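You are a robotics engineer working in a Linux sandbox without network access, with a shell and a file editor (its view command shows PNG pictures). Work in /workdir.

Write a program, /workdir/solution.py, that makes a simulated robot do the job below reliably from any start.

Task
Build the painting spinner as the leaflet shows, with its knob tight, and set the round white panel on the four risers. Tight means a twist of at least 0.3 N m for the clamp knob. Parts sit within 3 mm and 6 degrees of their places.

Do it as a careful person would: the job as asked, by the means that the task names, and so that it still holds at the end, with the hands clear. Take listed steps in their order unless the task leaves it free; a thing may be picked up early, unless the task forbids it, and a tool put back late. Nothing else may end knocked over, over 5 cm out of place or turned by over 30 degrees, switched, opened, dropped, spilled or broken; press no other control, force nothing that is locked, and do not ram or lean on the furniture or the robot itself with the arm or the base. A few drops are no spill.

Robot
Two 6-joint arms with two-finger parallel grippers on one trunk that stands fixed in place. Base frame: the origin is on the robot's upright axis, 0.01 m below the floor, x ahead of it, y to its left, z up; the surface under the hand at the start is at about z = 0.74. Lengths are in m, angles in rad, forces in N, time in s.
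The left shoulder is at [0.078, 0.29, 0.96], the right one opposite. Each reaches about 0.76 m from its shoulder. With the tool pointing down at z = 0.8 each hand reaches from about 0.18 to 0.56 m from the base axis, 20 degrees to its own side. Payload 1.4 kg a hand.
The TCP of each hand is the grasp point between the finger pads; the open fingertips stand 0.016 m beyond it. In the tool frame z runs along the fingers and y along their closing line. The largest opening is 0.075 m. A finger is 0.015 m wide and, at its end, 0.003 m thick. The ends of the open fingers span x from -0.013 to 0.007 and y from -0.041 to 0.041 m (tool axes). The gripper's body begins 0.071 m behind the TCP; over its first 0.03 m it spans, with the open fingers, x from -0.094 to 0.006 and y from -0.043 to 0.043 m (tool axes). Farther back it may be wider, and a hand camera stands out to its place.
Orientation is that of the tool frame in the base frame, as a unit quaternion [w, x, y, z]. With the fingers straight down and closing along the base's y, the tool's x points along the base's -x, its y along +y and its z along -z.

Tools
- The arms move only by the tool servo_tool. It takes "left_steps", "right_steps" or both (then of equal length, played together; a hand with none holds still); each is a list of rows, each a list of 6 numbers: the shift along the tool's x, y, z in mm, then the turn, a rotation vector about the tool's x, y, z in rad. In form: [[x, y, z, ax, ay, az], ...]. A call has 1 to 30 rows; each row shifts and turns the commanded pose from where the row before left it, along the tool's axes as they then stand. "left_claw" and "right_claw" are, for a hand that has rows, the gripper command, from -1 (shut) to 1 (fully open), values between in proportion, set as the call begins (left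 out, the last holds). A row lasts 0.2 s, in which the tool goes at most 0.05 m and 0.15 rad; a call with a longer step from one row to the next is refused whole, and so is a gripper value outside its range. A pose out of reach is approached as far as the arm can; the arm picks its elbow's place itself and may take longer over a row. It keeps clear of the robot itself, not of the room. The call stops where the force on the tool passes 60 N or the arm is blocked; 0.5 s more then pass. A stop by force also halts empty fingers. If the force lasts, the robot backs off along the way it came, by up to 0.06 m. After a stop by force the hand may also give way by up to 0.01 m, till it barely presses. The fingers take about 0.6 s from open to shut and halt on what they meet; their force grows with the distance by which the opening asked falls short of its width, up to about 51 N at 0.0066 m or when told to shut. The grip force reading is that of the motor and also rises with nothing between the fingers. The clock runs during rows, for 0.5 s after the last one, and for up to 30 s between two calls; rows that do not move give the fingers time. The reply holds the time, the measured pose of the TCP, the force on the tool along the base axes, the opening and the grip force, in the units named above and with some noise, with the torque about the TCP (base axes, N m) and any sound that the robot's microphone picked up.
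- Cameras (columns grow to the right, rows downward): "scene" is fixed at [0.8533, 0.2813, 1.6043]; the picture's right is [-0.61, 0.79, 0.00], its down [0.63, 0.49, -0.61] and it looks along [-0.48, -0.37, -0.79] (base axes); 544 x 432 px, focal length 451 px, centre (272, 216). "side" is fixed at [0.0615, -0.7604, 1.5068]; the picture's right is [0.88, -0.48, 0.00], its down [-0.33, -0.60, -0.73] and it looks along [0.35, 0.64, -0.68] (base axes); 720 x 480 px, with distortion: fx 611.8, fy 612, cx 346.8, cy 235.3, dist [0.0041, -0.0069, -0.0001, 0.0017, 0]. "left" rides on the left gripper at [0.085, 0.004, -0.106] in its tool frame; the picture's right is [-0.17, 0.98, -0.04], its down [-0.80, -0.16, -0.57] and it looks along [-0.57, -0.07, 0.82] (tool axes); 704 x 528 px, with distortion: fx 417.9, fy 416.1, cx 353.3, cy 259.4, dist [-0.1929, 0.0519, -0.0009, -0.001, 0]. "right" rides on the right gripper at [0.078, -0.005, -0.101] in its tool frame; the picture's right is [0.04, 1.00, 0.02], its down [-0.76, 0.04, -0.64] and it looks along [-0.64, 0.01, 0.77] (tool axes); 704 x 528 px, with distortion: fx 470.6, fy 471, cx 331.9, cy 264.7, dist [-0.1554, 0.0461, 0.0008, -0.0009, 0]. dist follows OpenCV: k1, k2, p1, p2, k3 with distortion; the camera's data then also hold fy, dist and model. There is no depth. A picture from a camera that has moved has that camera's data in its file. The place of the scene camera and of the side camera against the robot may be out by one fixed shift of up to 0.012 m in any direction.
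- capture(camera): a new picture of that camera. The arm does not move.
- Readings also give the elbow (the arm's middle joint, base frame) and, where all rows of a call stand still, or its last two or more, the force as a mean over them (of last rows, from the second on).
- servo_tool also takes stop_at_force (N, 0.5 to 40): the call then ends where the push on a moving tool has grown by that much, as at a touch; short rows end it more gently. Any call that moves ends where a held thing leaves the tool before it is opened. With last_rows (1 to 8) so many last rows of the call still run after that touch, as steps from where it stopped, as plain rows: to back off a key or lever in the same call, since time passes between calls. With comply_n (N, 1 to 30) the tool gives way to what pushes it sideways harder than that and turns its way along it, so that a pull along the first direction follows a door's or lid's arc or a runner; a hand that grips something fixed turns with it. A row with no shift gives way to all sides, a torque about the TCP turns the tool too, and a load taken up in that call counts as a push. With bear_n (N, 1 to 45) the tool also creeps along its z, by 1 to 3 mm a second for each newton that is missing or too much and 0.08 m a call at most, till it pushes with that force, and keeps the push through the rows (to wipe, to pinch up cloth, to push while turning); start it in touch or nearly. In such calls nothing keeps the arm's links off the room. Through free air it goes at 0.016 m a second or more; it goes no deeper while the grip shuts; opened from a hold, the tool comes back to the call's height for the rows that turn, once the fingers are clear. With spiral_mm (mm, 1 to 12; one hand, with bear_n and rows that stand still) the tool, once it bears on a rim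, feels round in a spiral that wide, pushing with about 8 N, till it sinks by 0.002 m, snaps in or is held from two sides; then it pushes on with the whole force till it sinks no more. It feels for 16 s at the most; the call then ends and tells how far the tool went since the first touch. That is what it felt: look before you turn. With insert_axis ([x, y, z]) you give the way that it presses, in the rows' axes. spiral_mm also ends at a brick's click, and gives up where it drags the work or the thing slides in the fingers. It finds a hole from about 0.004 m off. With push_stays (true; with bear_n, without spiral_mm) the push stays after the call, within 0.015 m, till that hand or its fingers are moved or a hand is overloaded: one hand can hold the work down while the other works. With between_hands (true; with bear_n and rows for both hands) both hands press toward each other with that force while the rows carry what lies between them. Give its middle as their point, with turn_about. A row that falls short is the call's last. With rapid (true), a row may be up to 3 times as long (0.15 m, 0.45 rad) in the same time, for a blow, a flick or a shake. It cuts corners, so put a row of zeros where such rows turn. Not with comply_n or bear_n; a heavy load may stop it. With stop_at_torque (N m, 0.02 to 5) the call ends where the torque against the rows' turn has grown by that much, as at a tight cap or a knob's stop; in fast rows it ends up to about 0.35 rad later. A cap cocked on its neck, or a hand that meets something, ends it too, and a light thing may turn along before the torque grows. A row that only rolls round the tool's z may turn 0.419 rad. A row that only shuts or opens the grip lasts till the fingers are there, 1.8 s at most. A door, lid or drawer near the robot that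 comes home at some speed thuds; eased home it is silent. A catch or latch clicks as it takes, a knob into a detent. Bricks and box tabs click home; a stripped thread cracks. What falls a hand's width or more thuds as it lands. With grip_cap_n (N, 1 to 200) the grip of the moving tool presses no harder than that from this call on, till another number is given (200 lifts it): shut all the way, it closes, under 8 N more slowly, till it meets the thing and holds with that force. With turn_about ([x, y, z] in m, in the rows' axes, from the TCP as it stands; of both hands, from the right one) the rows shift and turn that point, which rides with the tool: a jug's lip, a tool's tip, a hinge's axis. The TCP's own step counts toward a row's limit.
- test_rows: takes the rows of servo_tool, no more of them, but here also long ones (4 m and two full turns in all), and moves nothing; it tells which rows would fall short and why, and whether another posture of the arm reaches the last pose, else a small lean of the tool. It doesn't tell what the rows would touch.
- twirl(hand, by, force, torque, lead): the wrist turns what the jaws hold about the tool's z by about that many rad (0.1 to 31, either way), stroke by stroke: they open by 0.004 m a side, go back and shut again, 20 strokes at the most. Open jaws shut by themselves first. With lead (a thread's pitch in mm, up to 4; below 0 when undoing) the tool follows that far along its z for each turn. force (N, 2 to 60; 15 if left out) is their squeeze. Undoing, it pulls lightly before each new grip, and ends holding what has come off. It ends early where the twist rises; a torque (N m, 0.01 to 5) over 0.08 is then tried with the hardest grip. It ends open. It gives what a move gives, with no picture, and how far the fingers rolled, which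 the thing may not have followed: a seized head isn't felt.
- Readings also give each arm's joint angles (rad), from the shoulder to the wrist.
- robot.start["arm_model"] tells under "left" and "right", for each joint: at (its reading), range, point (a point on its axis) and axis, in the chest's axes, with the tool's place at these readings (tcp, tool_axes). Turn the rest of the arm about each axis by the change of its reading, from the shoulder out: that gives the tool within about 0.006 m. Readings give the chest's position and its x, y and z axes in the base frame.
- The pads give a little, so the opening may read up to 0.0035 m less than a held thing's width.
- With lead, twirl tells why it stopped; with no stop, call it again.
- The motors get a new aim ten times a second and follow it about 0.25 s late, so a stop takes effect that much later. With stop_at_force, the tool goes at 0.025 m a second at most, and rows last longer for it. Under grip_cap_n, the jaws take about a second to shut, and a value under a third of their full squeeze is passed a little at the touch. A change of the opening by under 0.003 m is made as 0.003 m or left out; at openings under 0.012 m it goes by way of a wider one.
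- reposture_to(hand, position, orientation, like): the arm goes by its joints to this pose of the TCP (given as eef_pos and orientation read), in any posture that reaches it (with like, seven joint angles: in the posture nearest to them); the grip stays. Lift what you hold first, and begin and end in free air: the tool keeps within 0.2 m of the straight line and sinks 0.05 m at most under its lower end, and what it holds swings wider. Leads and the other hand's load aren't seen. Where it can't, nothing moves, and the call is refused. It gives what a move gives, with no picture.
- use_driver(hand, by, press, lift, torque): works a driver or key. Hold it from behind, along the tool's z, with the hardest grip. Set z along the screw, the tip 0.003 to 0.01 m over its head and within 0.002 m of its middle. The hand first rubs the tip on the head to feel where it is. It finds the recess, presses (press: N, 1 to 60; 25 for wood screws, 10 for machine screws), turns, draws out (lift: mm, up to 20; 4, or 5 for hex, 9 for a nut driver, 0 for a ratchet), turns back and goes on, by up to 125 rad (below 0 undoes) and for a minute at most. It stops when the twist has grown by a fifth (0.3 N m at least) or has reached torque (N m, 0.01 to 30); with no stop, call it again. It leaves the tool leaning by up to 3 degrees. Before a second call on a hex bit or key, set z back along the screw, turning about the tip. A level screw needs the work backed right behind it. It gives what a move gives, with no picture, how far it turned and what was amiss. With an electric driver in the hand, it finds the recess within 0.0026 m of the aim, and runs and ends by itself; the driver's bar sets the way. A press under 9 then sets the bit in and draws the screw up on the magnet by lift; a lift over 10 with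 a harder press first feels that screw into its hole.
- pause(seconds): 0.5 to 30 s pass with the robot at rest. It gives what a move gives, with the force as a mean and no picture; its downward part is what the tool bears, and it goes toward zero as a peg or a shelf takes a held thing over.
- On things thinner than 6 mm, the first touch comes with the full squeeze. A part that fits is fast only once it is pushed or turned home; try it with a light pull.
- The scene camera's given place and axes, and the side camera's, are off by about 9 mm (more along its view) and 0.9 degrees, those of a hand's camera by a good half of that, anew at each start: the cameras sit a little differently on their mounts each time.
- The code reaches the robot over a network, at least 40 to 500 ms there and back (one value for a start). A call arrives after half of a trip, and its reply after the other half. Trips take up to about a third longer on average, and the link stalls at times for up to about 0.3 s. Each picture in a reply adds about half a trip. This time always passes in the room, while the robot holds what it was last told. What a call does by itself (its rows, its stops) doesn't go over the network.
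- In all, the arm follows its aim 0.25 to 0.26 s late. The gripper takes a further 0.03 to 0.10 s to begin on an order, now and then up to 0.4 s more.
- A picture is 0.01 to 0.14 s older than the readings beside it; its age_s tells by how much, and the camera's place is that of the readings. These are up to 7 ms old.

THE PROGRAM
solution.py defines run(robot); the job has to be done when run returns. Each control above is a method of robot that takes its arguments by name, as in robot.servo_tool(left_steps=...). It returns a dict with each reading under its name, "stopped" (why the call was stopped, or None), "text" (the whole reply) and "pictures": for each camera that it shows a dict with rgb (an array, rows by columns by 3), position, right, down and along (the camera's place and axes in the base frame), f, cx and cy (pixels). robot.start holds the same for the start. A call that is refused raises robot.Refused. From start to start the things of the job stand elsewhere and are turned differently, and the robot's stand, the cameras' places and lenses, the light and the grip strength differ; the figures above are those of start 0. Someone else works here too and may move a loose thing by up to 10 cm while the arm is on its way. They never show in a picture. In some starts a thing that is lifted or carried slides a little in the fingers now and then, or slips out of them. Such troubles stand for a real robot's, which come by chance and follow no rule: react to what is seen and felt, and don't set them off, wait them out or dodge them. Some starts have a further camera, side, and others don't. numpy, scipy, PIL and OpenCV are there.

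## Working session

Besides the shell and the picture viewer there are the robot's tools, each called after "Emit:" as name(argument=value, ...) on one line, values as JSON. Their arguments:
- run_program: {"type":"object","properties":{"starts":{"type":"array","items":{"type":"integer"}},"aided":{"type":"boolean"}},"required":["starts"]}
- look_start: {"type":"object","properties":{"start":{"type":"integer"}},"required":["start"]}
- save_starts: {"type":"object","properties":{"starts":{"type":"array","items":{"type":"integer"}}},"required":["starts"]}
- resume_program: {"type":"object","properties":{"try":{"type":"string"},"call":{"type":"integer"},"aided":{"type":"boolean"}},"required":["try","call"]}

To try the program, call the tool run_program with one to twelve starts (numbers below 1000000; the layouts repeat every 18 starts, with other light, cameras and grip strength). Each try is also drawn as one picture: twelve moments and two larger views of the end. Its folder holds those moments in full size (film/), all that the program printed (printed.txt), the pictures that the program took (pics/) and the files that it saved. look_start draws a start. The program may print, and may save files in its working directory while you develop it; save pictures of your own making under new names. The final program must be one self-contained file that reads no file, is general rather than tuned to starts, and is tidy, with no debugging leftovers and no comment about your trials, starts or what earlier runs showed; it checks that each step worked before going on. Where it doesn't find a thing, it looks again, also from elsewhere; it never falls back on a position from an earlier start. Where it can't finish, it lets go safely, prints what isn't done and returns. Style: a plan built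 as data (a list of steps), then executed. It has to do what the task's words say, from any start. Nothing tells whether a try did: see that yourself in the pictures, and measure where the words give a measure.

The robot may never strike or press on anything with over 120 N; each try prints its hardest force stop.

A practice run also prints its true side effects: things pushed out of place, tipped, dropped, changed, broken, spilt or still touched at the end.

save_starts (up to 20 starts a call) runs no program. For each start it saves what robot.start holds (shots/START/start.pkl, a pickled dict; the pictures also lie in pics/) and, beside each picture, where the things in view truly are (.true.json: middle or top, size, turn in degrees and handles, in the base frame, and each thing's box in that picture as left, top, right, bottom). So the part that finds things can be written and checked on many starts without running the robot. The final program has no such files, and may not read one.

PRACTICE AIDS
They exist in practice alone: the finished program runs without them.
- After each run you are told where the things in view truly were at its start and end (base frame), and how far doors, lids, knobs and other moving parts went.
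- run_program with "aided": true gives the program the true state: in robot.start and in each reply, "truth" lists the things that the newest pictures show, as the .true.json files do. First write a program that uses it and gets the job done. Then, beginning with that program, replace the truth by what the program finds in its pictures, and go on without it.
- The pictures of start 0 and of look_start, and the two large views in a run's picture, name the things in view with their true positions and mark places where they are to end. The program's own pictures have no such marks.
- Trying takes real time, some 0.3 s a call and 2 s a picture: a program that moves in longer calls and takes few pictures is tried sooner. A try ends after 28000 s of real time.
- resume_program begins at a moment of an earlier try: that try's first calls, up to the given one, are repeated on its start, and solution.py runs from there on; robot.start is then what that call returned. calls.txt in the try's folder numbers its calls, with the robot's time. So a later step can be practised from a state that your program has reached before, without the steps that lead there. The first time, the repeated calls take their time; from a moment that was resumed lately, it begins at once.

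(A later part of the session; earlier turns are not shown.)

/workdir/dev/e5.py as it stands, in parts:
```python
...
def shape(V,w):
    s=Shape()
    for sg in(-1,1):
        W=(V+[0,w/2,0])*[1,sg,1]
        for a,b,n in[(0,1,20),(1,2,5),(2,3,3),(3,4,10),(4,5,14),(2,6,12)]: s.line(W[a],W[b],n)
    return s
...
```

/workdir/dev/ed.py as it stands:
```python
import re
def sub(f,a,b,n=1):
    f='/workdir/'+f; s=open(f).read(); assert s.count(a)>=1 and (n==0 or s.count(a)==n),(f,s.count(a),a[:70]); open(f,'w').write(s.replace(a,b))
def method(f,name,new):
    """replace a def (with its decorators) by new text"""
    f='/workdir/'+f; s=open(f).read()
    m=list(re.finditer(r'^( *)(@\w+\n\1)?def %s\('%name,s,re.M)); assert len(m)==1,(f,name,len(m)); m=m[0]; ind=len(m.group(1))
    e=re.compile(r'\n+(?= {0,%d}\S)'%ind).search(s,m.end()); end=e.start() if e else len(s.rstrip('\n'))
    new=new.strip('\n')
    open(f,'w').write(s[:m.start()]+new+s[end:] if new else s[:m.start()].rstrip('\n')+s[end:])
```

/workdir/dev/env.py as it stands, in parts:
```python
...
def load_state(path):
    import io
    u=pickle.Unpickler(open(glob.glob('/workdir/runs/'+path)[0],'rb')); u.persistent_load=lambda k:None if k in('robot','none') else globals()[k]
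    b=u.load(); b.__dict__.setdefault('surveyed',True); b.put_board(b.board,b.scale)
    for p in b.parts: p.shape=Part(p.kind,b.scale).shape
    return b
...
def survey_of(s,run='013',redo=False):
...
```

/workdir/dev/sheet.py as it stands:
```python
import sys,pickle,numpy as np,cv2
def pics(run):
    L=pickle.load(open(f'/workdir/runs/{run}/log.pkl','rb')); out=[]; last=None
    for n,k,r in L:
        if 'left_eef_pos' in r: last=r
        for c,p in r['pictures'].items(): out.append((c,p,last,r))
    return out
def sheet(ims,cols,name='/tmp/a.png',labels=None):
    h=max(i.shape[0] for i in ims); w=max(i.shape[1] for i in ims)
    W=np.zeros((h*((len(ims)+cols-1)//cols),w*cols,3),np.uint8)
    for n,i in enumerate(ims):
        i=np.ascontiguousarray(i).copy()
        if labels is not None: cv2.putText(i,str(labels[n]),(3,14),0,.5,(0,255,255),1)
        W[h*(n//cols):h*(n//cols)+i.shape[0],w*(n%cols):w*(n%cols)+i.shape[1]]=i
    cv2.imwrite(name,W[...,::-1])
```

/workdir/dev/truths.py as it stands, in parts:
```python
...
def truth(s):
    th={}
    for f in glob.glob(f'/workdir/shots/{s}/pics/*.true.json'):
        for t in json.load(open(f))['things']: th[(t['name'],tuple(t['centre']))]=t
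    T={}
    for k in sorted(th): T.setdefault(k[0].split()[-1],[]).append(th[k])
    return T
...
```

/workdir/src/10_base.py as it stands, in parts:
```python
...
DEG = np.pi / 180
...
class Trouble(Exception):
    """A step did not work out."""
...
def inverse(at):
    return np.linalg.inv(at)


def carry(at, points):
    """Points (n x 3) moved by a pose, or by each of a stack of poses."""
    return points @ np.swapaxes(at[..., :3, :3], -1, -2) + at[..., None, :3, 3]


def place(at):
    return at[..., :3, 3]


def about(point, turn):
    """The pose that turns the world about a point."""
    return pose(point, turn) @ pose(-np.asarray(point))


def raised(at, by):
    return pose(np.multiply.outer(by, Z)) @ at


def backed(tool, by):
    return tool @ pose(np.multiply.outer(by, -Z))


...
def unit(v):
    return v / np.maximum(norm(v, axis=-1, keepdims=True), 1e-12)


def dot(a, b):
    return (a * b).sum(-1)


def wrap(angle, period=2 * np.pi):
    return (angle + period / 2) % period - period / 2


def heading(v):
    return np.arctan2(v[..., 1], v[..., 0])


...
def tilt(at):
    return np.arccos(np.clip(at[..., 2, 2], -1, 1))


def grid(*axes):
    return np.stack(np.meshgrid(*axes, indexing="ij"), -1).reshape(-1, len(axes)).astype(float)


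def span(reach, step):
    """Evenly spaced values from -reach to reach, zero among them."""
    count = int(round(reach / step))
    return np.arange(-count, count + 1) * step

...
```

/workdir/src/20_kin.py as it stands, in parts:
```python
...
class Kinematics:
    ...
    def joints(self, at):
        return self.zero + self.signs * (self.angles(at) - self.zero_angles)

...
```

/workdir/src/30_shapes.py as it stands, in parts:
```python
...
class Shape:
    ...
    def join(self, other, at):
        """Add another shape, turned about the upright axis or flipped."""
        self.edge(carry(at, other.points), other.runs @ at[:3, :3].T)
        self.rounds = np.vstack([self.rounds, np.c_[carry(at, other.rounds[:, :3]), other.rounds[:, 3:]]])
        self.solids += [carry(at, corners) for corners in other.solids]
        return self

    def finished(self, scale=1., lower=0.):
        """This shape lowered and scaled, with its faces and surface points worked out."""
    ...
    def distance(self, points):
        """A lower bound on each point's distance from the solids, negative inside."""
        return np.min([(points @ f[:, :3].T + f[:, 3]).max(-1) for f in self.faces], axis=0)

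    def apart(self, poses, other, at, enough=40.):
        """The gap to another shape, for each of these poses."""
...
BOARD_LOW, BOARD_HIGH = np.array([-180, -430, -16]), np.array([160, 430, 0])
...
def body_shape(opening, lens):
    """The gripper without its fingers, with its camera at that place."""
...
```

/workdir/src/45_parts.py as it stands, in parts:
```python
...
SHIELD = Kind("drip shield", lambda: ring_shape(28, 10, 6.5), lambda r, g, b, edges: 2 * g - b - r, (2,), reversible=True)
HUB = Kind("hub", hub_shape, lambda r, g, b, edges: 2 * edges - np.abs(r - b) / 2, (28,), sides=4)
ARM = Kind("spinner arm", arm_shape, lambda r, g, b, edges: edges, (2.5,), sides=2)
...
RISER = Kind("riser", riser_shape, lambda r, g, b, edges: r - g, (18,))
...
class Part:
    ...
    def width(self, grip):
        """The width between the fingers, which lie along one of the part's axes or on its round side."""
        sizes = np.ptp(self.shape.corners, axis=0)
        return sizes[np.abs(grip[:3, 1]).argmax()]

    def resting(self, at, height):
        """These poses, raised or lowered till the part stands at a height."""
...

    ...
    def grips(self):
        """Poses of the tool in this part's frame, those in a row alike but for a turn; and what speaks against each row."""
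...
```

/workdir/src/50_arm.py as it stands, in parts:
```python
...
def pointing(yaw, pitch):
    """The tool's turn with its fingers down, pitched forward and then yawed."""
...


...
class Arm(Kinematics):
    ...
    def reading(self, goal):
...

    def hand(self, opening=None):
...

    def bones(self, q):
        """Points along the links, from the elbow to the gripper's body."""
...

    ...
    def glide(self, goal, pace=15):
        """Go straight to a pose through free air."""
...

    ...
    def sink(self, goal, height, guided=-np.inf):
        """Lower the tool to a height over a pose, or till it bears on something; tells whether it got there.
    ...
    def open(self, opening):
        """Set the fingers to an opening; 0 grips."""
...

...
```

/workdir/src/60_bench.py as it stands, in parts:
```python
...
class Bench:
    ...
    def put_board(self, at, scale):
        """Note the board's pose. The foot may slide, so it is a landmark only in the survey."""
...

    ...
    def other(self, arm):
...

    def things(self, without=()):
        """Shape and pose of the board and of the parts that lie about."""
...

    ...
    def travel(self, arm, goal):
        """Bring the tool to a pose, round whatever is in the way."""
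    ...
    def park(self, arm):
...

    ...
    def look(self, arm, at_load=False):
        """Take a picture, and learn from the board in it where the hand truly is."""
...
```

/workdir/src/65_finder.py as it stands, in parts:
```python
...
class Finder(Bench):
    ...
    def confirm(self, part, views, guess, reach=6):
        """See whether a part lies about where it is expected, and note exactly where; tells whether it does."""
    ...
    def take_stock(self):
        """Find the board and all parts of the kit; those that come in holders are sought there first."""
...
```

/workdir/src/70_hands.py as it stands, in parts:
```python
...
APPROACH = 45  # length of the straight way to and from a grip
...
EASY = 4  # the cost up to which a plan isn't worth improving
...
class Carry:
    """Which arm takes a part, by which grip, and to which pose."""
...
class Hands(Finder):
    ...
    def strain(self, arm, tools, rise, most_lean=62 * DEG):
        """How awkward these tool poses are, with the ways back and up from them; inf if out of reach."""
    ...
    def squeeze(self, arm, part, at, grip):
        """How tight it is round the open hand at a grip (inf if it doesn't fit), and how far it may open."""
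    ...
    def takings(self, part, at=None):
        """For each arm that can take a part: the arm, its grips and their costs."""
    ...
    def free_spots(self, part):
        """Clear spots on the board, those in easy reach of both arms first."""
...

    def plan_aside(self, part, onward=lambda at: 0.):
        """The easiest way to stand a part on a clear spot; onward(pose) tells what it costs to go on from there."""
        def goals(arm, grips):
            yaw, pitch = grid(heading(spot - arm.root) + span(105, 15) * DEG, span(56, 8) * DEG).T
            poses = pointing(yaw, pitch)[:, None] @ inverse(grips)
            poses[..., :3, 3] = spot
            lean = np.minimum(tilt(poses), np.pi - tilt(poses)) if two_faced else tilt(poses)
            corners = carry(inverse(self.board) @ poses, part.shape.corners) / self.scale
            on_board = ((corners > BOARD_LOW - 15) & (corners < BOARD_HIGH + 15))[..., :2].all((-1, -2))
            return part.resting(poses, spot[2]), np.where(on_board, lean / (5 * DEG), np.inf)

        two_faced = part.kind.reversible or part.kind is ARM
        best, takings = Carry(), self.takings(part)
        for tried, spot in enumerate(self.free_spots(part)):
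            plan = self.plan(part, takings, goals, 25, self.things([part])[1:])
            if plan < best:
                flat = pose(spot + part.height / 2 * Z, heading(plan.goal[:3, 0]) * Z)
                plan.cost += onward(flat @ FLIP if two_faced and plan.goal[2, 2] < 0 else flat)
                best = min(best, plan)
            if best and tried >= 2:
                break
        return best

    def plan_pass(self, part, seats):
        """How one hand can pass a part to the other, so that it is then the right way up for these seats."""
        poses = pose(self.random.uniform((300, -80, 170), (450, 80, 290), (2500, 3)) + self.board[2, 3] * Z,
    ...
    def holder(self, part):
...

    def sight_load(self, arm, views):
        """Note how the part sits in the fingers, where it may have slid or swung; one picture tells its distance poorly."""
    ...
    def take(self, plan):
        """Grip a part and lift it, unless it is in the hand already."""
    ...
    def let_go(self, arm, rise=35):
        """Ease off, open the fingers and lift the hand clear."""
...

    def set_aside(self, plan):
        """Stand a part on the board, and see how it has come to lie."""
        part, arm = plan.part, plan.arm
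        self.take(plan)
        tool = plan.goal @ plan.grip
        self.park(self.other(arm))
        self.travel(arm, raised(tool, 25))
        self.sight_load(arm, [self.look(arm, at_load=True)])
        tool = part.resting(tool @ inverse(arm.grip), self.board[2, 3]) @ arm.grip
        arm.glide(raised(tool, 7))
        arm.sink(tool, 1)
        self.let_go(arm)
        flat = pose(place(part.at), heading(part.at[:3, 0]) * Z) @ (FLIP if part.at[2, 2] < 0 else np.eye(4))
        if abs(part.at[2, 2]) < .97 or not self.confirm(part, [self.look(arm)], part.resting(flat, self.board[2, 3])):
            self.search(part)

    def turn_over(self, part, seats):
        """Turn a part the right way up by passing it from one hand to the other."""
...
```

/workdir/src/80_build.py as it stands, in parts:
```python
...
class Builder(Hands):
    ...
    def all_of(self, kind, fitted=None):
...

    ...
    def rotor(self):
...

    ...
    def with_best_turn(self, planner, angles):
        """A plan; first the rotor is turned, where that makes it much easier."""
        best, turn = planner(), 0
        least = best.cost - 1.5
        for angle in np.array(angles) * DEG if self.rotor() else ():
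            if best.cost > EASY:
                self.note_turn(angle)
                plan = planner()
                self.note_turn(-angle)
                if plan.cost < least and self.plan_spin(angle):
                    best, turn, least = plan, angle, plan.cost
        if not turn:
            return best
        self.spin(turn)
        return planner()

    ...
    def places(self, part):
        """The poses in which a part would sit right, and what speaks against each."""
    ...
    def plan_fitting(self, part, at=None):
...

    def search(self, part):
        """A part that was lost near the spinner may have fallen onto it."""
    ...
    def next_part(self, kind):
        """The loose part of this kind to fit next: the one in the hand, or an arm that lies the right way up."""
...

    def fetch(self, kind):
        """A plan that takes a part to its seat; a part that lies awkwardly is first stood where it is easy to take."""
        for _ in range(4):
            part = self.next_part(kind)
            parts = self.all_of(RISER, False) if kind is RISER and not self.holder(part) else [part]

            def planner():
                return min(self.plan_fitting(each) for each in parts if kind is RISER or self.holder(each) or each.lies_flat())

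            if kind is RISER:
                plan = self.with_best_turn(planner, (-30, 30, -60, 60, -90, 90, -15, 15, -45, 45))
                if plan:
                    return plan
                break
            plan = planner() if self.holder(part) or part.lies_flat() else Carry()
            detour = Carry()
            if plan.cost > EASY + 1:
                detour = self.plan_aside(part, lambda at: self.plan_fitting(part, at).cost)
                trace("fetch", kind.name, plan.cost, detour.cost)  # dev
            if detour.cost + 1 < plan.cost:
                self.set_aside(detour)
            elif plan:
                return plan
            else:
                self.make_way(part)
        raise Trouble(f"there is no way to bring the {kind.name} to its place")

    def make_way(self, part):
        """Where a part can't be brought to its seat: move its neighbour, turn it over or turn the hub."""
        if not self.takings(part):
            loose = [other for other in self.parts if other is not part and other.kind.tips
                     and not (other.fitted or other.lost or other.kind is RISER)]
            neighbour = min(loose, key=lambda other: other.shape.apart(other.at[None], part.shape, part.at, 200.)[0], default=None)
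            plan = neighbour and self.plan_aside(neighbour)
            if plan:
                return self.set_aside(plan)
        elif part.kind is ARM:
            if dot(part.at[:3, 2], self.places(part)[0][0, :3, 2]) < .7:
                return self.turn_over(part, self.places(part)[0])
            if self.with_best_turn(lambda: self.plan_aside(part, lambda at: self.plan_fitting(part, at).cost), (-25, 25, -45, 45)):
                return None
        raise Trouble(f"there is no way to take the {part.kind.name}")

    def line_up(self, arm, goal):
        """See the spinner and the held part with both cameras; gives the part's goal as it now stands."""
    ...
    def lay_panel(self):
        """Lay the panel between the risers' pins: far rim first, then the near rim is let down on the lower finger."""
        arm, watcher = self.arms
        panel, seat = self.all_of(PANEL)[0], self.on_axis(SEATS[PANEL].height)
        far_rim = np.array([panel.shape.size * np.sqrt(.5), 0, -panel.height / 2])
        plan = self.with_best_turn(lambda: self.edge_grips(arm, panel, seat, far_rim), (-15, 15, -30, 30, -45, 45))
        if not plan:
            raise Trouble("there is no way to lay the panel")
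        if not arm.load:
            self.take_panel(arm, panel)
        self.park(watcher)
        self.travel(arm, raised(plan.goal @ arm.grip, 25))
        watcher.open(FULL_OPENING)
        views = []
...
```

View /tmp/a.png

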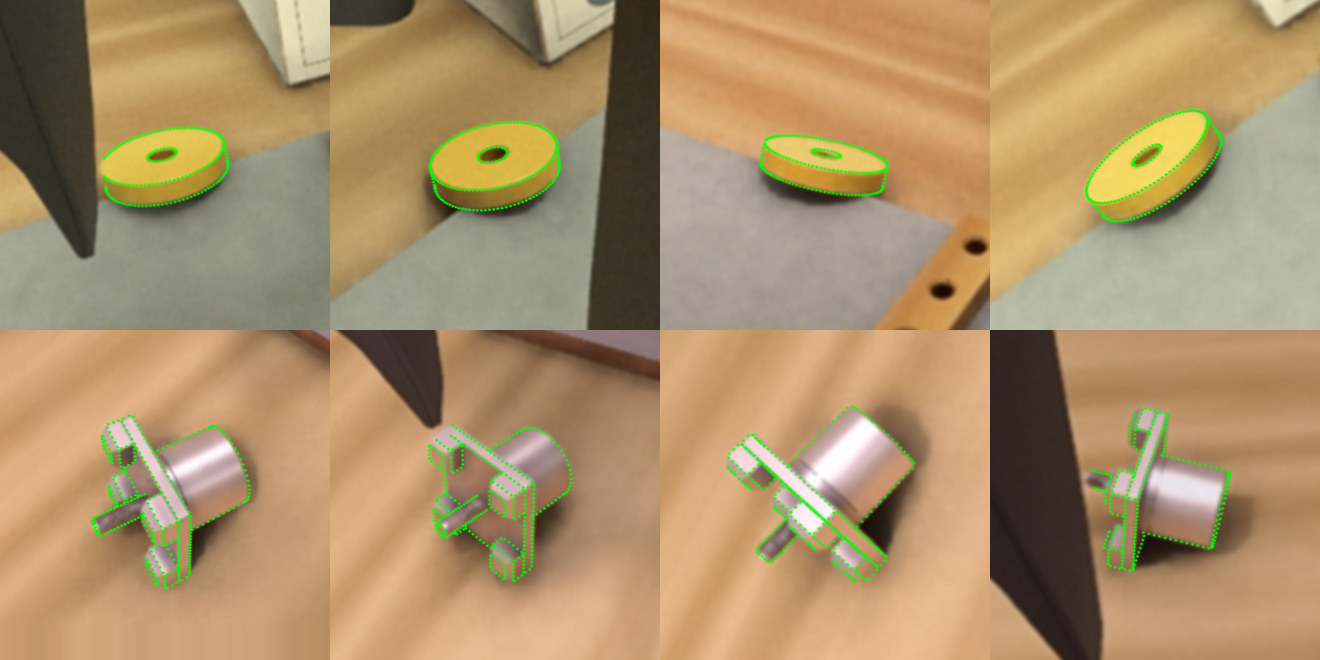

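```bash
cd /workdir/dev; cat >> env.py <<'E'
def why(b,a,p,grip,at=None):
    at=p.at if at is None else at; tool=at@grip
    poses=np.concatenate([raised(tool,[3,13,28]),backed(raised(tool,3),[20,APPROACH])]); h=a.hand(min(75,p.width(grip)+9)); read=a.reading(poses)
    wrist=carry(poses@inverse(read),a.bones(a.joints(read))[:,-3:]); out=[]
    for n,s,w in [('board',b.board_shape,b.board),('room',b.room_shape,b.board)]+[(q.kind.name,q.shape,q.at) for q in b.parts if q is not p and q.at is not None]:
        g=h.apart(poses,s,w); ww=s.distance(carry(inverse(w),wrist)).min(1)-42; bb=a.body.apart(poses,s,w)
        if g.min()<2.5: out.append('%s hand%s'%(n,g.round()))
        if ww.min()<2.5: out.append('%s wrist%.0f'%(n,ww.min()))
        if bb.min()<4: out.append('%s body%.0f'%(n,bb.min()))
    t=h.apart(read,b.TRUNK,np.eye(4)).min()
    if t<3: out.append('trunk %.0f'%t)
    o=a.body.distance(carry(inverse(grip),p.shape.skin)).min()
    if o<4: out.append('own %.0f'%o)
    return '; '.join(out)
def explain(b,p,n=8):
    G,D=p.grips()
    for a in b.arms:
        s=b.strain(a,p.at@G,25); c=D[:,None]+s+4*np.abs((p.at@G)[...,2,1]); print(a.side,'reachable',np.isfinite(c).sum())
        for k in np.argsort(c,axis=None)[:n]:
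            i=np.unravel_index(k,c.shape)
            if np.isfinite(c[i]): t=p.at@G[i]; print('  ',[int(x) for x in i],'c %.1f lean %.0f rel %.0f roll %.0f'%(c[i],180-tilt(t)/DEG,180-tilt(G[i])/DEG,np.arcsin(t[2,1])/DEG),'sq %.1f'%b.squeeze(a,p,p.at,G[i])[0],why(b,a,p,G[i]))
E
cat > z2.py <<'E'
from env import *
for run,kind,st in (('022_start1',SHIELD,125),('022_start8',HUB,176)):
    b=load_state(f'{run}/states/{st}.pkl'); p=b.all_of(kind)[0]; explain(b,p); print([(a.side,len(g),c.min()) for a,g,c in b.takings(p)])
E
OMP_NUM_THREADS=1 python z2.py; cat ../src/20_kin.py
```

```text
right reachable 5
   [21, 21] c 6.5 lean 58 rel 80 roll 15 sq inf board hand[-7. -7.  4. -7.  3.]; board body-7; room hand[-6.  4. 19.  5. 18.]; room body-6; spinner arm hand[-11. -11.  -6. -13.  -5.]; spinner arm body-13; spinner arm body4
   [20, 21] c 6.9 lean 50 rel 72 roll 15 sq inf board hand[-1.  9. 21.  9. 19.]; board body-1; spinner arm hand[-6. -4. 11. -1. 15.]; spinner arm body-6
   [21, 20] c 7.0 lean 54 rel 80 roll 9 sq inf board hand[-7. -4. 11. -2. 13.]; board body-7; room hand[ 1. 11. 26. 13. 28.]; room body1; spinner arm hand[ 3.  3.  8. -2.  2.]; spinner arm body-2
   [20, 22] c 7.0 lean 56 rel 72 roll 21 sq inf board hand[-7. -3. 12. -2. 12.]; board body-7; room hand[-1. -1. -1.  2. 16.]; room body2; spinner arm hand[-4. -5.  5.  8. 10.]; spinner arm body-5; spinner arm hand[  0.   0.   7. -11.   0.]; spinner arm body-11
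   [22, 20] c 7.2 lean 62 rel 88 roll 9 sq inf board hand[-7. -7. -7. -7. -7.]; board body-7; room hand[-18.  -8.   7.  -9.   3.]; room body-18; spinner arm hand[ 6.  6.  6.  2. -6.]; spinner arm body-6
left reachable 51
   [16, 19] c 1.6 lean 12 rel 40 roll 2 sq 2.3 
   [16, 18] c 1.6 lean 14 rel 40 roll -5 sq 3.5 
   [17, 19] c 1.7 lean 20 rel 48 roll 2 sq 2.3 
   [17, 18] c 2.0 lean 21 rel 48 roll -5 sq 1.8 
   [16, 17] c 2.2 lean 19 rel 40 roll -12 sq 3.2 
   [17, 20] c 2.3 lean 23 rel 48 roll 9 sq 4.0 
   [18, 19] c 2.4 lean 28 rel 56 roll 2 sq 1.9 
   [17, 17] c 2.5 lean 25 rel 48 roll -12 sq 0.5 
[('left', 5, np.float64(2.9756415809486025))]
right reachable 0
left reachable 4
   [1, 1] c 4.7 lean 4 rel 80 roll 0 sq 0.0 
   [0, 1] c 5.1 lean 12 rel 88 roll 0 sq 0.0 
   [2, 1] c 5.2 lean 4 rel 72 roll 0 sq 0.0 
   [22, 3] c 7.1 lean 12 rel 88 roll -0 sq 0.0 
[('left', 4, np.float64(4.704165453860366))]

# ---------------------------------------------------------------- kinematics

class Kinematics:
    """An arm's geometry, and the errors by which its hand is not where the motors say."""

    # Expected size of the errors: joint zeros, joint sag, place of the arm, place of the hand.
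    ERROR_SIZE = np.r_[np.array([1, 1.5, 1.5, 3, 2.5, 2]) * DEG,
                       np.array([.001, .1, .15, .6, .6, .3]) * DEG,
                       [8] * 3, [.4 * DEG] * 3, [1] * 3, [.4 * DEG] * 3]
    LINK_WEIGHTS = np.array([0, 14, 10, 8, 0, 10])
    STIFFNESS = np.array([8, 8, 8, 1, 1, 1])  # of the joints, against each other

    def __init__(self, start, side):
        model = start["arm_model"][side]
        chest = pose(np.array(start["chest position"]) * 1000)
        chest[:3, :3] = np.array(start["chest axes"]).T
        real = np.ptp(model["range"], axis=1) > 0
        self.zero = np.array(model["at"])[real]
        self.limits = np.array(model["range"])[real]
        self.points = carry(chest, np.array(model["point"])[real] * 1000)
        self.axes = unit(np.array(model["axis"])[real] @ chest[:3, :3].T)
        tool = pose(np.array(model["tcp"]) * 1000)
        tool[:3, :3] = np.array(model["tool_axes"]).T
        self.tool = twist(untwist(chest @ tool))
        self.root, shoulder, elbow, wrist = self.points[:4]
        knuckle = self.points[5] + self.axes[5] * dot(self.points[4] - self.points[5], self.axes[5])
        self.knuckle = carry(inverse(self.tool), knuckle[None])
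        self.shoulder = norm((shoulder - self.root)[:2]), shoulder[2]
        self.lengths = norm(elbow - shoulder), norm(wrist - elbow), norm(knuckle - wrist)
        across = np.cross(Z, level(heading(knuckle - self.root)))
        along = self.tool[:3, 2]
        self.signs = np.sign(dot(self.axes, np.array(
            [Z, across, across, across, np.cross(along, across), along])))
        self.zero_angles = self.angles(self.tool)
        self.errors = np.zeros(len(self.ERROR_SIZE))

    def angles(self, at):
        """Heading, shoulder, elbow, wrist pitch, sideways lean and roll for a tool pose."""
        upper, fore, stub = self.lengths
        knuckle = carry(at, self.knuckle)[..., 0, :]
        along = at[..., :3, 2]
        azimuth = heading(knuckle - self.root)
        out = level(azimuth)
        across = np.cross(Z, out)
        pitch = np.pi - np.arctan2(dot(along, out), -along[..., 2])
        far = dot(knuckle - self.root, out) - self.shoulder[0] - stub * np.sin(pitch)
        high = knuckle[..., 2] - self.shoulder[1] - stub * np.cos(pitch)
        cosine = (far ** 2 + high ** 2 - upper ** 2 - fore ** 2) / (2 * upper * fore)
        elbow = np.arccos(np.clip(cosine, -1, 1))
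        shoulder = np.arctan2(far, high) - np.arctan2(fore * np.sin(elbow), upper + fore * np.cos(elbow))
        hinge = unit(np.cross(along, across))
        roll = np.arctan2(dot(at[..., :3, 1], hinge), -dot(at[..., :3, 0], hinge))
        lean = np.arcsin(np.clip(dot(along, across), -1, 1))
        return np.stack([azimuth, shoulder, elbow, pitch - shoulder - elbow, lean, roll], -1)

    def joints(self, at):
        return self.zero + self.signs * (self.angles(at) - self.zero_angles)

    def slack(self, q):
        """How far the joints are from their ends and the elbow from being straight."""
        bend = self.signs[2] * (q[..., 2] - self.zero[2]) + self.zero_angles[2]
        ends = np.minimum(q - self.limits[:, 0], self.limits[:, 1] - q).min(-1)
        return np.minimum(ends, (bend - .2) / 2)

    def chain(self, q):
        """Tool pose, and each joint's point and axis."""
        total, points, axes = np.broadcast_to(np.eye(4), q.shape[:-1] + (4, 4)), [], []
        turns = about(self.points, self.axes * (q - self.zero)[..., None])
        for i in range(6):
            points.append(carry(total, self.points[i:i + 1])[..., 0, :])
            axes.append(total[..., :3, :3] @ self.axes[i])
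            total = total @ turns[..., i, :, :]
        return total @ self.tool, np.stack(points, -2), np.stack(axes, -2)

    def forward(self, q):
        return self.chain(q)[0]

    def pressing(self, at, depth):
        """The pose, lower by some depth, to aim at so that the soft arm pushes straight down at the given one."""
        tool, points, axes = self.chain(self.joints(at))
        slopes = np.concatenate([np.cross(axes, place(tool)[..., None, :] - points), axes], -1)
        give = (slopes * (slopes[..., 2] / self.STIFFNESS)[..., None]).sum(-2)
        return nudged(at, -depth * give / give[..., 2:3])

    def truly(self, read, errors=None):
        """Where the hand is when the motors read this pose."""
        errors = self.errors if errors is None else errors
        q = self.joints(read)
        tool, points, axes = self.chain(q)
        ends = np.concatenate([points[..., 1:, :], place(tool)[..., None, :]], -2)
        levers = ((points + ends) / 2)[..., None, :, :] - points[..., :, None, :]
        loads = np.triu(np.ones((6, 6))) * self.LINK_WEIGHTS / 1000
        torques = dot(np.cross((levers * loads[..., None]).sum(-2), -Z), axes)
        bent = self.forward(q + errors[..., :6] + errors[..., 6:12] * torques)
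        return (pose(self.root) @ twist(errors[..., 12:18]) @ pose(-self.root)
                @ bent @ inverse(tool) @ read @ twist(errors[..., 18:]))

    def reading_for(self, true):
        """What the motors have to read for the hand to be at this pose."""
        read = true
        for _ in range(3):
            read = read @ inverse(self.truly(read)) @ true
        return read
```

```bash
cd /workdir; cat src/10_base.py; cat dev/t6.py; cat dev/truths.py; ls runs | tr '\n' ' '; ls shots | tr '\n' ' '
```

```text
"""Builds the painting spinner with two arms, guided by the cameras on the hands.

Lengths are in mm and angles in rad; a pose is a 4 x 4 matrix in the base frame.
"""
from contextlib import suppress
from dataclasses import dataclass
from itertools import product

import cv2
import numpy as np
from scipy.spatial import ConvexHull
from scipy.spatial.transform import Rotation

X, Y, Z = np.eye(3)
DEG = np.pi / 180
norm = np.linalg.norm


class Trouble(Exception):
    """A step did not work out."""


# ---------------------------------------------------------------- poses

def pose(shift=(0, 0, 0), turn=(0, 0, 0)):
    """Pose (or stack of poses) from a shift and a rotation vector."""
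    shift, turn = np.broadcast_arrays(np.asarray(shift, float), np.asarray(turn, float))
    out = np.zeros(shift.shape[:-1] + (4, 4))
    rotation = Rotation.from_rotvec(turn.reshape(-1, 3).copy()).as_matrix()
    out[..., :3, :3] = rotation.reshape(turn.shape + (3,))
    out[..., :3, 3] = shift
    out[..., 3, 3] = 1
    return out


def twist(six):
    return pose(six[..., :3], six[..., 3:])


def untwist(at):
    turn = Rotation.from_matrix(at[..., :3, :3].reshape(-1, 3, 3)).as_rotvec()
    return np.concatenate([at[..., :3, 3], turn.reshape(at.shape[:-2] + (3,))], -1)


def inverse(at):
    return np.linalg.inv(at)


def carry(at, points):
    """Points (n x 3) moved by a pose, or by each of a stack of poses."""
    return points @ np.swapaxes(at[..., :3, :3], -1, -2) + at[..., None, :3, 3]


def place(at):
    return at[..., :3, 3]


def about(point, turn):
    """The pose that turns the world about a point."""
    return pose(point, turn) @ pose(-np.asarray(point))


def raised(at, by):
    return pose(np.multiply.outer(by, Z)) @ at


def backed(tool, by):
    return tool @ pose(np.multiply.outer(by, -Z))


def nudged(at, six):
    """A pose shifted, and turned about its own origin, in the world's axes."""
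    return pose(place(at) + six[..., :3], six[..., 3:]) @ pose(-place(at)) @ at


def gap(goal, at):
    """The nudge that takes a pose to a goal."""
    return np.concatenate([place(goal) - place(at), untwist(goal @ inverse(at))[..., 3:]], -1)


def unit(v):
    return v / np.maximum(norm(v, axis=-1, keepdims=True), 1e-12)


def dot(a, b):
    return (a * b).sum(-1)


def wrap(angle, period=2 * np.pi):
    return (angle + period / 2) % period - period / 2


def heading(v):
    return np.arctan2(v[..., 1], v[..., 0])


def level(angle):
    """Level unit vector with this heading."""
    return np.stack([np.cos(angle), np.sin(angle), np.zeros_like(angle, float)], -1)


def tilt(at):
    return np.arccos(np.clip(at[..., 2, 2], -1, 1))


def grid(*axes):
    return np.stack(np.meshgrid(*axes, indexing="ij"), -1).reshape(-1, len(axes)).astype(float)


def span(reach, step):
    """Evenly spaced values from -reach to reach, zero among them."""
    count = int(round(reach / step))
    return np.arange(-count, count + 1) * step

def cheapest(costs, extra, limit=40):
    """Index and total of the cheapest entry, where each has an extra cost that is dear to work out."""
    best, least = None, np.inf
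    for flat in np.argsort(costs, axis=None)[:limit]:
        index = np.unravel_index(flat, costs.shape)
        if costs[index] >= least - .2:
            break
        total = costs[index] + extra(*index)
        if total < least:
            best, least = index, total
    return best, least


exec(open('/workdir/dev/env.py').read())
L=[]; ims=[]; lab=[]
def trace(*a): L.append('%s'%(a[-1] and a[-1][0]))
def trace_view(b,v,f,g): S.append(f.score)
def trace_fit(tag,vs,p,f): L.append(vs[0])
for s in [int(x) for x in sys.argv[2:]] or SURVEYS:
    S=[]; b,vs,T,sc=survey_of(s,redo=True); o='%2d %.2f %.2f'%(s,min(S[:18]),min(S[18:])); t0=time.time()
    f=Part(FOOT,b.scale); f.at=raised(b.board,f.height/2); f.lost=False; b.parts=[f]
    for k in(RISER,RISER,RISER,RISER,WASHER,PANEL,KNOB,SHIELD,BEARING,ARM,ARM,HUB,COLLAR):
        p=Part(k,b.scale); ts=[t for t in T if t['name'].endswith(k.name) and not t.get('used')]; t=ts[0]; b.parts.append(p); L.clear()
        if k in(RISER,WASHER): p.at=pose(t['p']); p.lost=False
        elif b.spot(p,vs):
            t=min(ts,key=lambda t:norm(t['p']-place(p.at))); e=norm(t['p']-place(p.at)); ti=tilt(p.at)/DEG; v=L.pop()
            if k.reversible: ti=min(ti,180-ti)
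            o+=' %s[%s]%.0f'%(k.name[-4:],','.join(x[2:] for x in L),e)
            if abs(ti-t['tilt'])>2 or 3<ti<177 or e>4: o+=' T%.0f/%d'%(ti,t['tilt']); ims.append(zoom(v,[(p.shape,p.at)],place(p.at),max(40,p.shape.size),200)); lab.append(s)
        else: o+=' %s MISS %s'%(k.name,L)
        t['used']=1
    print(o,'%.0fs'%(time.time()-t0),flush=True)
sheet(ims,7,sys.argv[1],lab)
import json,glob,os,sys,numpy as np
def truth(s):
    th={}
    for f in glob.glob(f'/workdir/shots/{s}/pics/*.true.json'):
        for t in json.load(open(f))['things']: th[(t['name'],tuple(t['centre']))]=t
    T={}
    for k in sorted(th): T.setdefault(k[0].split()[-1],[]).append(th[k])
    return T
STARTS=sorted(int(x) for x in os.listdir('/workdir/shots'))
if __name__=='__main__':
  for s in sorted(STARTS,key=lambda s:(s%18,s)):
    T=truth(s); r=np.array([t['centre'] for t in T['riser']]); d=r[-1]-r[0]; sc=np.linalg.norm(d)/.156; d/=np.linalg.norm(d); n=np.array([-d[1],d[0],0])
    o='%2d s%.3f '%(s,sc)
    if 'foot' in T:
        f=np.array(T['foot'][0]['centre']); L=lambda p:'(%d,%d)'%((p-f)@d/sc*1e3,(p-f)@n/sc*1e3)
        o+='foot %.2f %.2f dR %.2f ris%s pan%s wash%s'%(f[0],f[1],np.hypot(f[0]-.06,f[1]+.3),L(r.mean(0)),L(np.array(T['panel'][0]['centre'])),L(np.array(T['washer'][0]['centre'])))
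    else: o+='ris %.2f %.2f'%tuple(r.mean(0)[:2])
    for k in('collar','bearing','shield','hub','knob','arm'):
        if k not in T: o+=' NO'+k
        for t in T.get(k,[]):
            c=t['centre']; dl=min(np.hypot(c[0]-.06,c[1]-.3),np.hypot(c[0]-.06,c[1]+.3))
            if t['tilt']>2 and not(k=='arm' and t['tilt']>177): o+=' %s:%d'%(k,t['tilt'])
            if dl>.58: o+=' %s@%.2f'%(k,dl)
    o+=' A'+str([t['tilt'] for t in T['arm']])
    print(o)
002_start0 003_start0 005_start0 005_start4 005_start9 006_start0 007_start0 008_start0 009_start0 010_start0 011_start0 012_start0 013_start1 013_start12 013_start13 013_start14 013_start16 013_start25 013_start3 013_start6 013_start8 013_start9 014_start13 015_start13 016_start13 017_start13 017_start2 018_start13 018_start2 019_start2 020_start2 021_start2 022_start1 022_start8 0 1 10 11 12 13 14 15 16 17 18 19 2 20 21 22 23 24 25 26 27 28 29 3 30 31 32 33 34 35 4 44 5 52 6 8 9 
```

```bash
cd /workdir; python - <<'E'
exec(open('dev/ed.py').read())
method('src/70_hands.py','plan_aside','''
    def plan_aside(self, part, onward=lambda at: 0.):
        """The easiest way to put a part on a clear spot; onward(pose) tells what it costs to go on from there."""
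        def goals(arm, grips):
            yaw, pitch = grid(heading(spot - arm.root) + span(105, 15) * DEG, span(56, 8) * DEG).T
            poses = pointing(yaw, pitch)[:, None] @ inverse(grips)
            poses[..., :3, 3] = spot
            poses, lean = part.resting(poses, spot[2]), np.abs(tilt(poses) - lie)
            corners = carry(inverse(self.board) @ poses, part.shape.corners) / self.scale
            fine = (((corners > BOARD_LOW - 15) & (corners < BOARD_HIGH + 15))[..., :2].all((-1, -2))
                    & (carry(poses @ grips, arm.body.corners)[..., 2].min(-1) > spot[2] + 2) & (lean < part.steady_lean()))
            averted = np.sin(lie) * np.abs(wrap(heading(poses[..., :3, 2]) - heading(arm.root - spot)))
            return poses, np.where(fine, lean / (5 * DEG) + 2 * averted, np.inf)

        best, takings = Carry(), self.takings(part)
        for tried, spot in enumerate(self.free_spots(part)):
            for lie in part.lies():
                plan = self.plan(part, takings, goals, 25, self.things([part])[1:])
                if plan < best:
                    plan.cost += onward(part.settled(plan.goal, spot[2]))
                    best = min(best, plan)
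            if best and tried >= 2:
                break
        return best
''')
method('src/70_hands.py','set_aside','''
    def set_aside(self, plan):
        """Put a part on the board, and see how it has come to lie."""
        part, arm = plan.part, plan.arm
        self.take(plan)
        tool = plan.goal @ plan.grip
        self.park(self.other(arm))
        self.travel(arm, raised(tool, 25))
        self.sight_load(arm, [self.look(arm, at_load=True)])
        tool = part.resting(tool @ inverse(arm.grip), self.board[2, 3]) @ arm.grip
        arm.glide(raised(tool, 7))
        arm.sink(tool, 1)
        self.let_go(arm)
        settled = part.settled(part.at, self.board[2, 3])
        if abs(tilt(settled) - tilt(part.at)) > 14 * DEG or not self.confirm(part, [self.look(arm)], settled):
            self.search(part)
''')
method('src/45_parts.py','lies_flat','''
    def lies(self):
        """The tilts at which it may rest on a level surface."""
        return np.array({HUB: (0, 76), ARM: (0, 180), RISER: (90,)}.get(self.kind, (0, 90, 180))) * DEG

    def steady_lean(self):
        """How far it may lean when it is let go, and still settle as meant."""
        return .5 * np.arctan2(2 * self.shape.corners[:, 1].max(), self.height)

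    def settled(self, at, height):
        """The pose in which it comes to rest on a level surface."""
        turns = self.lies() - tilt(at)
        return self.resting(about(place(at), unit(np.cross(Z, at[:3, 2])) * turns[np.abs(turns).argmin()]) @ at, height)
''')
method('src/80_build.py','fetch','''
    def fetch(self, kind):
        """A plan that takes a part to its seat; a part that lies awkwardly is first put where it is easy to take."""
        for _ in range(5):
            part = self.next_part(kind)
            if kind is RISER:
                parts = [part] if self.holder(part) else self.all_of(RISER, False)
                plan = self.with_best_turn(lambda: min(map(self.plan_fitting, parts)), (30, 60, 90, 15, 45))
            else:
                plan = self.plan_fitting(part)
            detour = Carry()
            if plan.cost > EASY + 1 and not (plan and kind is RISER):
                detour = self.plan_aside(part, lambda at: self.plan_fitting(part, at).cost)
                trace("fetch", kind.name, plan.cost, detour.cost)  # dev
            if detour.cost + 1 < plan.cost:
                self.set_aside(detour)
            elif plan:
                return plan
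            else:
                self.make_way(part)
        raise Trouble(f"there is no way to bring the {kind.name} to its place")
''')
method('src/80_build.py','make_way','''
    def make_way(self, part):
        """Where a part can't be brought to its seat: move its neighbour, turn it over, turn the hub or shift the part."""
        if not self.takings(part):
            loose = [other for other in self.parts if other is not part and other.kind.tips
                     and not (other.fitted or other.lost or other.kind is RISER)]
            loose.sort(key=lambda other: other.shape.apart(other.at[None], part.shape, part.at, 200.)[0])
            plan = loose and self.plan_aside(loose[0], tilt_cost)
        elif part.kind is ARM and dot(part.at[:3, 2], self.places(part)[0][0, :3, 2]) < .7:
            return self.turn_over(part, self.places(part)[0])
        else:
            plan = self.with_best_turn(lambda: self.plan_aside(part, lambda at: min(
                self.plan_fitting(part, at).cost, 20 + 5 * tilt(at) * (not part.kind.reversible))), (25, 45))
        if not plan:
            raise Trouble(f"there is no way to take the {part.kind.name}")
        return self.set_aside(plan)
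''')
sub('src/80_build.py','loose[0], tilt_cost)','loose[0])')
sub('src/70_hands.py','def plan_aside(self, part, onward=lambda at: 0.):','def plan_aside(self, part, onward=lambda at: 10 * np.sin(tilt(at))):')
sub('src/80_build.py','for angle in np.array(angles) * DEG if self.rotor() else ():','for angle in np.outer(angles, (-DEG, DEG)).flat if self.rotor() else ():')
sub('src/80_build.py','(-15, 15, -30, 30, -45, 45))','(15, 30, 45))')
E
cd dev; cat > mkstates.py <<'E'
exec(open('/workdir/dev/env.py').read())
def trace(*a): pass
trace_view=trace_fit=trace
class P(pickle.Pickler):
    def persistent_id(s,o):
        if isinstance(o,View): return 'none'
        if isinstance(o,Kind) or (isinstance(o,type) and globals().get(o.__name__) is o and o is not Rotation): return [k for k,v in globals().items() if v is o][0]
os.makedirs('/workdir/runs/S',exist_ok=True)
for s in [int(x) for x in sys.argv[1:]]:
    b,vs,T,sc=survey_of(s,redo=True); b.__class__=Builder; b.surveyed=True; b.put_board(b.board,b.scale)
    for a in b.arms: a.body=body_shape(50,place(a.lens)).finished(); a.hands={}; a.trim=np.zeros(6); a.grip_is_bad=False
    b.survey=lambda:vs
    def no(*a): raise Trouble()
    b.look_from_sides=no
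    b.take_stock(); del b.survey,b.look_from_sides
    for p in b.parts:
        if p.lost:
            f=b.spot(p,vs); print(s,'weak',p.kind.name,f and f.witnesses)
            if f: p.at,p.lost=f.at,False
    print(s,[(p.kind.name,round(tilt(p.at)/DEG)) for p in b.parts if 3<tilt(p.at)/DEG<177],flush=True)
    P(open(f'/workdir/runs/S/{s}.pkl','wb'),2).dump(b)
E
export OMP_NUM_THREADS=1; python mkstates.py 1 3 6 8 9 & python mkstates.py 12 13 14 16 25; wait
```

```text
12 [('drip shield', 25)]
1 weak panel 1
1 [('drip shield', 28)]
13 [('clamp knob', 44)]
3 weak panel 1
3 [('drip shield', 22)]
6 weak panel 1
6 [('ball bearing', 44)]
14 weak panel 2
14 [('clamp knob', 90), ('spacer collar', 91)]
8 weak panel 2
8 [('hub', 76), ('spacer collar', 47)]
9 [('spacer collar', 45)]
16 weak panel 2
16 [('spinner arm', 90)]
25 weak panel 1
25 []
```

```bash
cd /workdir/dev; python - <<'E'
from truths import *
for s,k in ((0,'knob'),(16,'arm'),(34,'arm'),(52,'arm'),(8,'hub'),(26,'hub'),(14,'knob'),(32,'knob'),(14,'collar'),(1,'foot'),(1,'board')):
    print(s,truth(s).get(k))
E
python truths.py | cut -c1-150
```

```text
0 [{'name': 'clamp knob', 'centre': [0.263, 0.065, 0.756], 'size': [0.03, 0.03, 0.016], 'yaw': 131.0, 'tilt': 44, 'foot_top_z': [0.735, 0.777], 'box': [223, 46, 272, 94]}]
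16 [{'name': 'spinner arm', 'centre': [0.5, -0.038, 0.743], 'size': [0.283, 0.023, 0.013], 'yaw': -180.0, 'tilt': 180, 'foot_top_z': [0.736, 0.749], 'box': [-27, 283, 90, 429]}, {'name': 'spinner arm', 'centre': [0.608, 0.186, 0.732], 'size': [0.283, 0.023, 0.013], 'yaw': -5.0, 'tilt': 90, 'foot_top_z': [0.721, 0.744], 'box': [177, 285, 209, 338]}]
34 [{'name': 'spinner arm', 'centre': [0.5, -0.038, 0.743], 'size': [0.283, 0.023, 0.013], 'yaw': -180.0, 'tilt': 180, 'foot_top_z': [0.736, 0.749], 'box': [-13, 316, 84, 432]}, {'name': 'spinner arm', 'centre': [0.61, 0.203, 0.728], 'size': [0.283, 0.023, 0.013], 'yaw': -5.0, 'tilt': 180, 'foot_top_z': [0.721, 0.734], 'box': [182, 305, 207, 332]}]
52 [{'name': 'spinner arm', 'centre': [0.5, -0.038, 0.743], 'size': [0.283, 0.023, 0.013], 'yaw': -180.0, 'tilt': 180, 'foot_top_z': [0.736, 0.749], 'box': [206, 211, 293, 432]}, {'name': 'spinner arm', 'centre': [0.608, 0.187, 0.732], 'size': [0.283, 0.023, 0.013], 'yaw': -5.0, 'tilt': 90, 'foot_top_z': [0.721, 0.744], 'box': [445, 333, 477, 454]}]
8 [{'name': 'spinner hub', 'centre': [0.562, 0.378, 0.757], 'size': [0.048, 0.048, 0.057], 'yaw': -13.0, 'tilt': 76, 'foot_top_z': [0.726, 0.787], 'box': [508, 240, 560, 293]}]
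26 [{'name': 'spinner hub', 'centre': [0.548, 0.343, 0.757], 'size': [0.048, 0.048, 0.057], 'yaw': -2.0, 'tilt': 76, 'foot_top_z': [0.726, 0.787], 'box': [521, 264, 577, 326]}]
14 [{'name': 'clamp knob', 'centre': [0.518, 0.37, 0.749], 'size': [0.03, 0.03, 0.016], 'yaw': -175.0, 'tilt': 90, 'foot_top_z': [0.728, 0.77], 'box': [486, 230, 508, 260]}]
32 [{'name': 'clamp knob', 'centre': [0.518, 0.371, 0.749], 'size': [0.03, 0.03, 0.016], 'yaw': -175.0, 'tilt': 90, 'foot_top_z': [0.728, 0.77], 'box': [434, 273, 452, 298]}]
14 [{'name': 'spacer collar', 'centre': [0.269, 0.346, 0.747], 'size': [0.026, 0.026, 0.015], 'yaw': -156.0, 'tilt': 90, 'foot_top_z': [0.732, 0.763], 'box': [485, -28, 519, -8]}]
1 [{'name': 'spinner foot', 'centre': [0.405, -0.086, 0.779], 'size': [0.14, 0.14, 0.082], 'yaw': -89.0, 'tilt': 0, 'foot_top_z': [0.738, 0.82], 'box': [-43, 135, 85, 278]}]
1 [{'name': 'spinner work board', 'centre': [0.395, -0.086, 0.756], 'size': [0.803, 0.318, 0.066], 'yaw': -89.0, 'tilt': 0, 'foot_top_z': [0.723, 0.79], 'box': [-42, -40, 477, 335]}]
 0 s1.004 foot 0.46 -0.16 dR 0.43 ris(-35,-136) pan(13,-267) wash(-37,263) knob:44 A[180, 0]
18 s1.004 foot 0.46 -0.16 dR 0.43 ris(-35,-136) pan(13,-267) wash(-37,263) knob:45 A[180, 0]
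 1 s0.987 foot 0.41 -0.09 dR 0.41 ris(-36,-137) pan(-4,-311) wash(-37,264) shield:28 A[0, 180]
19 s0.987 foot 0.41 -0.09 dR 0.41 ris(-36,-137) pan(-4,-311) wash(-37,264) shield:28 A[0, 180]
 2 s1.033 foot 0.53 -0.14 dR 0.49 ris(-35,-136) pan(-15,-302) wash(-39,264) collar@0.62 A[180, 0]
20 s1.033 ris 0.49 -0.28 collar@0.62 A[180, 0]
 3 s1.013 foot 0.39 -0.04 dR 0.42 ris(-35,-136) pan(7,-303) wash(-37,264) shield:23 A[180, 0]
21 s1.013 foot 0.39 -0.04 dR 0.42 ris(-35,-136) pan(7,-303) wash(-37,264) shield:23 A[180, 0]
 4 s1.032 foot 0.53 -0.08 dR 0.51 ris(-35,-136) pan(20,-270) wash(-37,264) knob@0.65 A[180, 0]
22 s1.032 foot 0.53 -0.08 dR 0.51 ris(-35,-136) pan(20,-270) wash(-37,263) knob@0.65 A[180, 0]
 5 s0.981 foot 0.55 -0.05 dR 0.55 ris(-36,-137) pan(0,-304) wash(-36,266) A[180, 0]
23 s0.981 foot 0.55 -0.05 dR 0.55 ris(-36,-137) pan(0,-304) wash(-36,266) A[180, 0]
 6 s0.984 foot 0.46 -0.15 dR 0.42 ris(-34,-137) pan(-15,-301) wash(-36,263) bearing:45 bearing@0.61 A[0, 180]
24 s0.984 foot 0.46 -0.15 dR 0.42 ris(-34,-137) pan(-15,-301) wash(-36,263) bearing:45 bearing@0.61 A[0, 180]
25 s1.026 foot 0.44 -0.14 dR 0.41 ris(-35,-137) pan(9,-303) wash(-37,265) A[0, 180]
 8 s0.975 foot 0.51 -0.12 dR 0.48 ris(-35,-137) pan(-1,-305) wash(-37,265) collar:46 bearing@0.61 hub:76 A[180, 0]
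26 s0.975 foot 0.51 -0.12 dR 0.48 ris(-35,-137) pan(-1,-305) wash(-37,265) collar:37 bearing@0.61 hub:76 A[180, 0]
44 s0.975 foot 0.51 -0.12 dR 0.48 ris(-35,-137) pan(0,-305) wash(-37,265) collar:39 bearing@0.61 hub:76 A[180, 0]
 9 s1.053 ris 0.48 -0.31 collar:46 collar@0.60 A[0, 180]
27 s1.053 foot 0.51 -0.17 dR 0.47 ris(-35,-135) pan(12,-275) wash(-38,264) collar:90 collar@0.62 A[0, 180]
10 s1.032 foot 0.47 -0.06 dR 0.48 ris(-35,-136) pan(17,-280) wash(-37,265) shield:25 A[0, 180]
28 s1.032 foot 0.47 -0.06 dR 0.48 ris(-34,-137) pan(18,-280) wash(-38,264) shield:24 A[0, 180]
11 s1.006 foot 0.49 -0.08 dR 0.48 ris(-35,-136) pan(25,-265) wash(-37,263) shield:23 A[180, 0]
29 s1.006 foot 0.49 -0.08 dR 0.48 ris(-35,-136) pan(25,-265) wash(-37,263) shield:23 A[180, 0]
12 s0.997 ris 0.52 -0.22 collar@0.66 shield:25 arm@0.59 A[180, 0]
30 s0.997 ris 0.52 -0.22 collar@0.66 shield:25 arm@0.59 A[180, 0]
13 s1.013 foot 0.51 -0.07 dR 0.50 ris(-35,-136) pan(17,-271) wash(-38,264) knob:43 A[0, 180]
31 s1.013 foot 0.51 -0.07 dR 0.50 ris(-35,-136) pan(17,-271) wash(-38,264) knob:43 A[0, 180]
14 s0.998 foot 0.48 -0.06 dR 0.49 ris(-34,-137) pan(25,-290) wash(-38,264) collar:90 knob:90 A[180, 0]
32 s0.998 foot 0.48 -0.06 dR 0.49 ris(-34,-137) pan(25,-290) wash(-38,264) collar:90 knob:90 A[180, 0]
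15 s1.000 foot 0.47 -0.08 dR 0.47 ris(-35,-136) pan(23,-277) wash(-39,264) A[180, 0]
33 s1.000 foot 0.47 -0.08 dR 0.47 ris(-35,-136) pan(23,-277) wash(-39,264) A[180, 0]
16 s0.996 foot 0.51 -0.23 dR 0.45 ris(-36,-137) pan(1,-310) wash(-36,265) arm:90 A[180, 90]
34 s0.996 foot 0.51 -0.23 dR 0.45 ris(-36,-137) pan(1,-310) wash(-36,265) A[180, 180]
52 s0.996 foot 0.51 -0.23 dR 0.45 ris(-36,-137) pan(1,-310) wash(-36,265) arm:90 A[180, 90]
17 s1.058 foot 0.43 -0.20 dR 0.38 ris(-35,-137) pan(-3,-286) wash(-37,264) A[180, 0]
35 s1.058 foot 0.43 -0.20 dR 0.38 ris(-35,-137) pan(-3,-286) wash(-37,264) A[180, 0]
```

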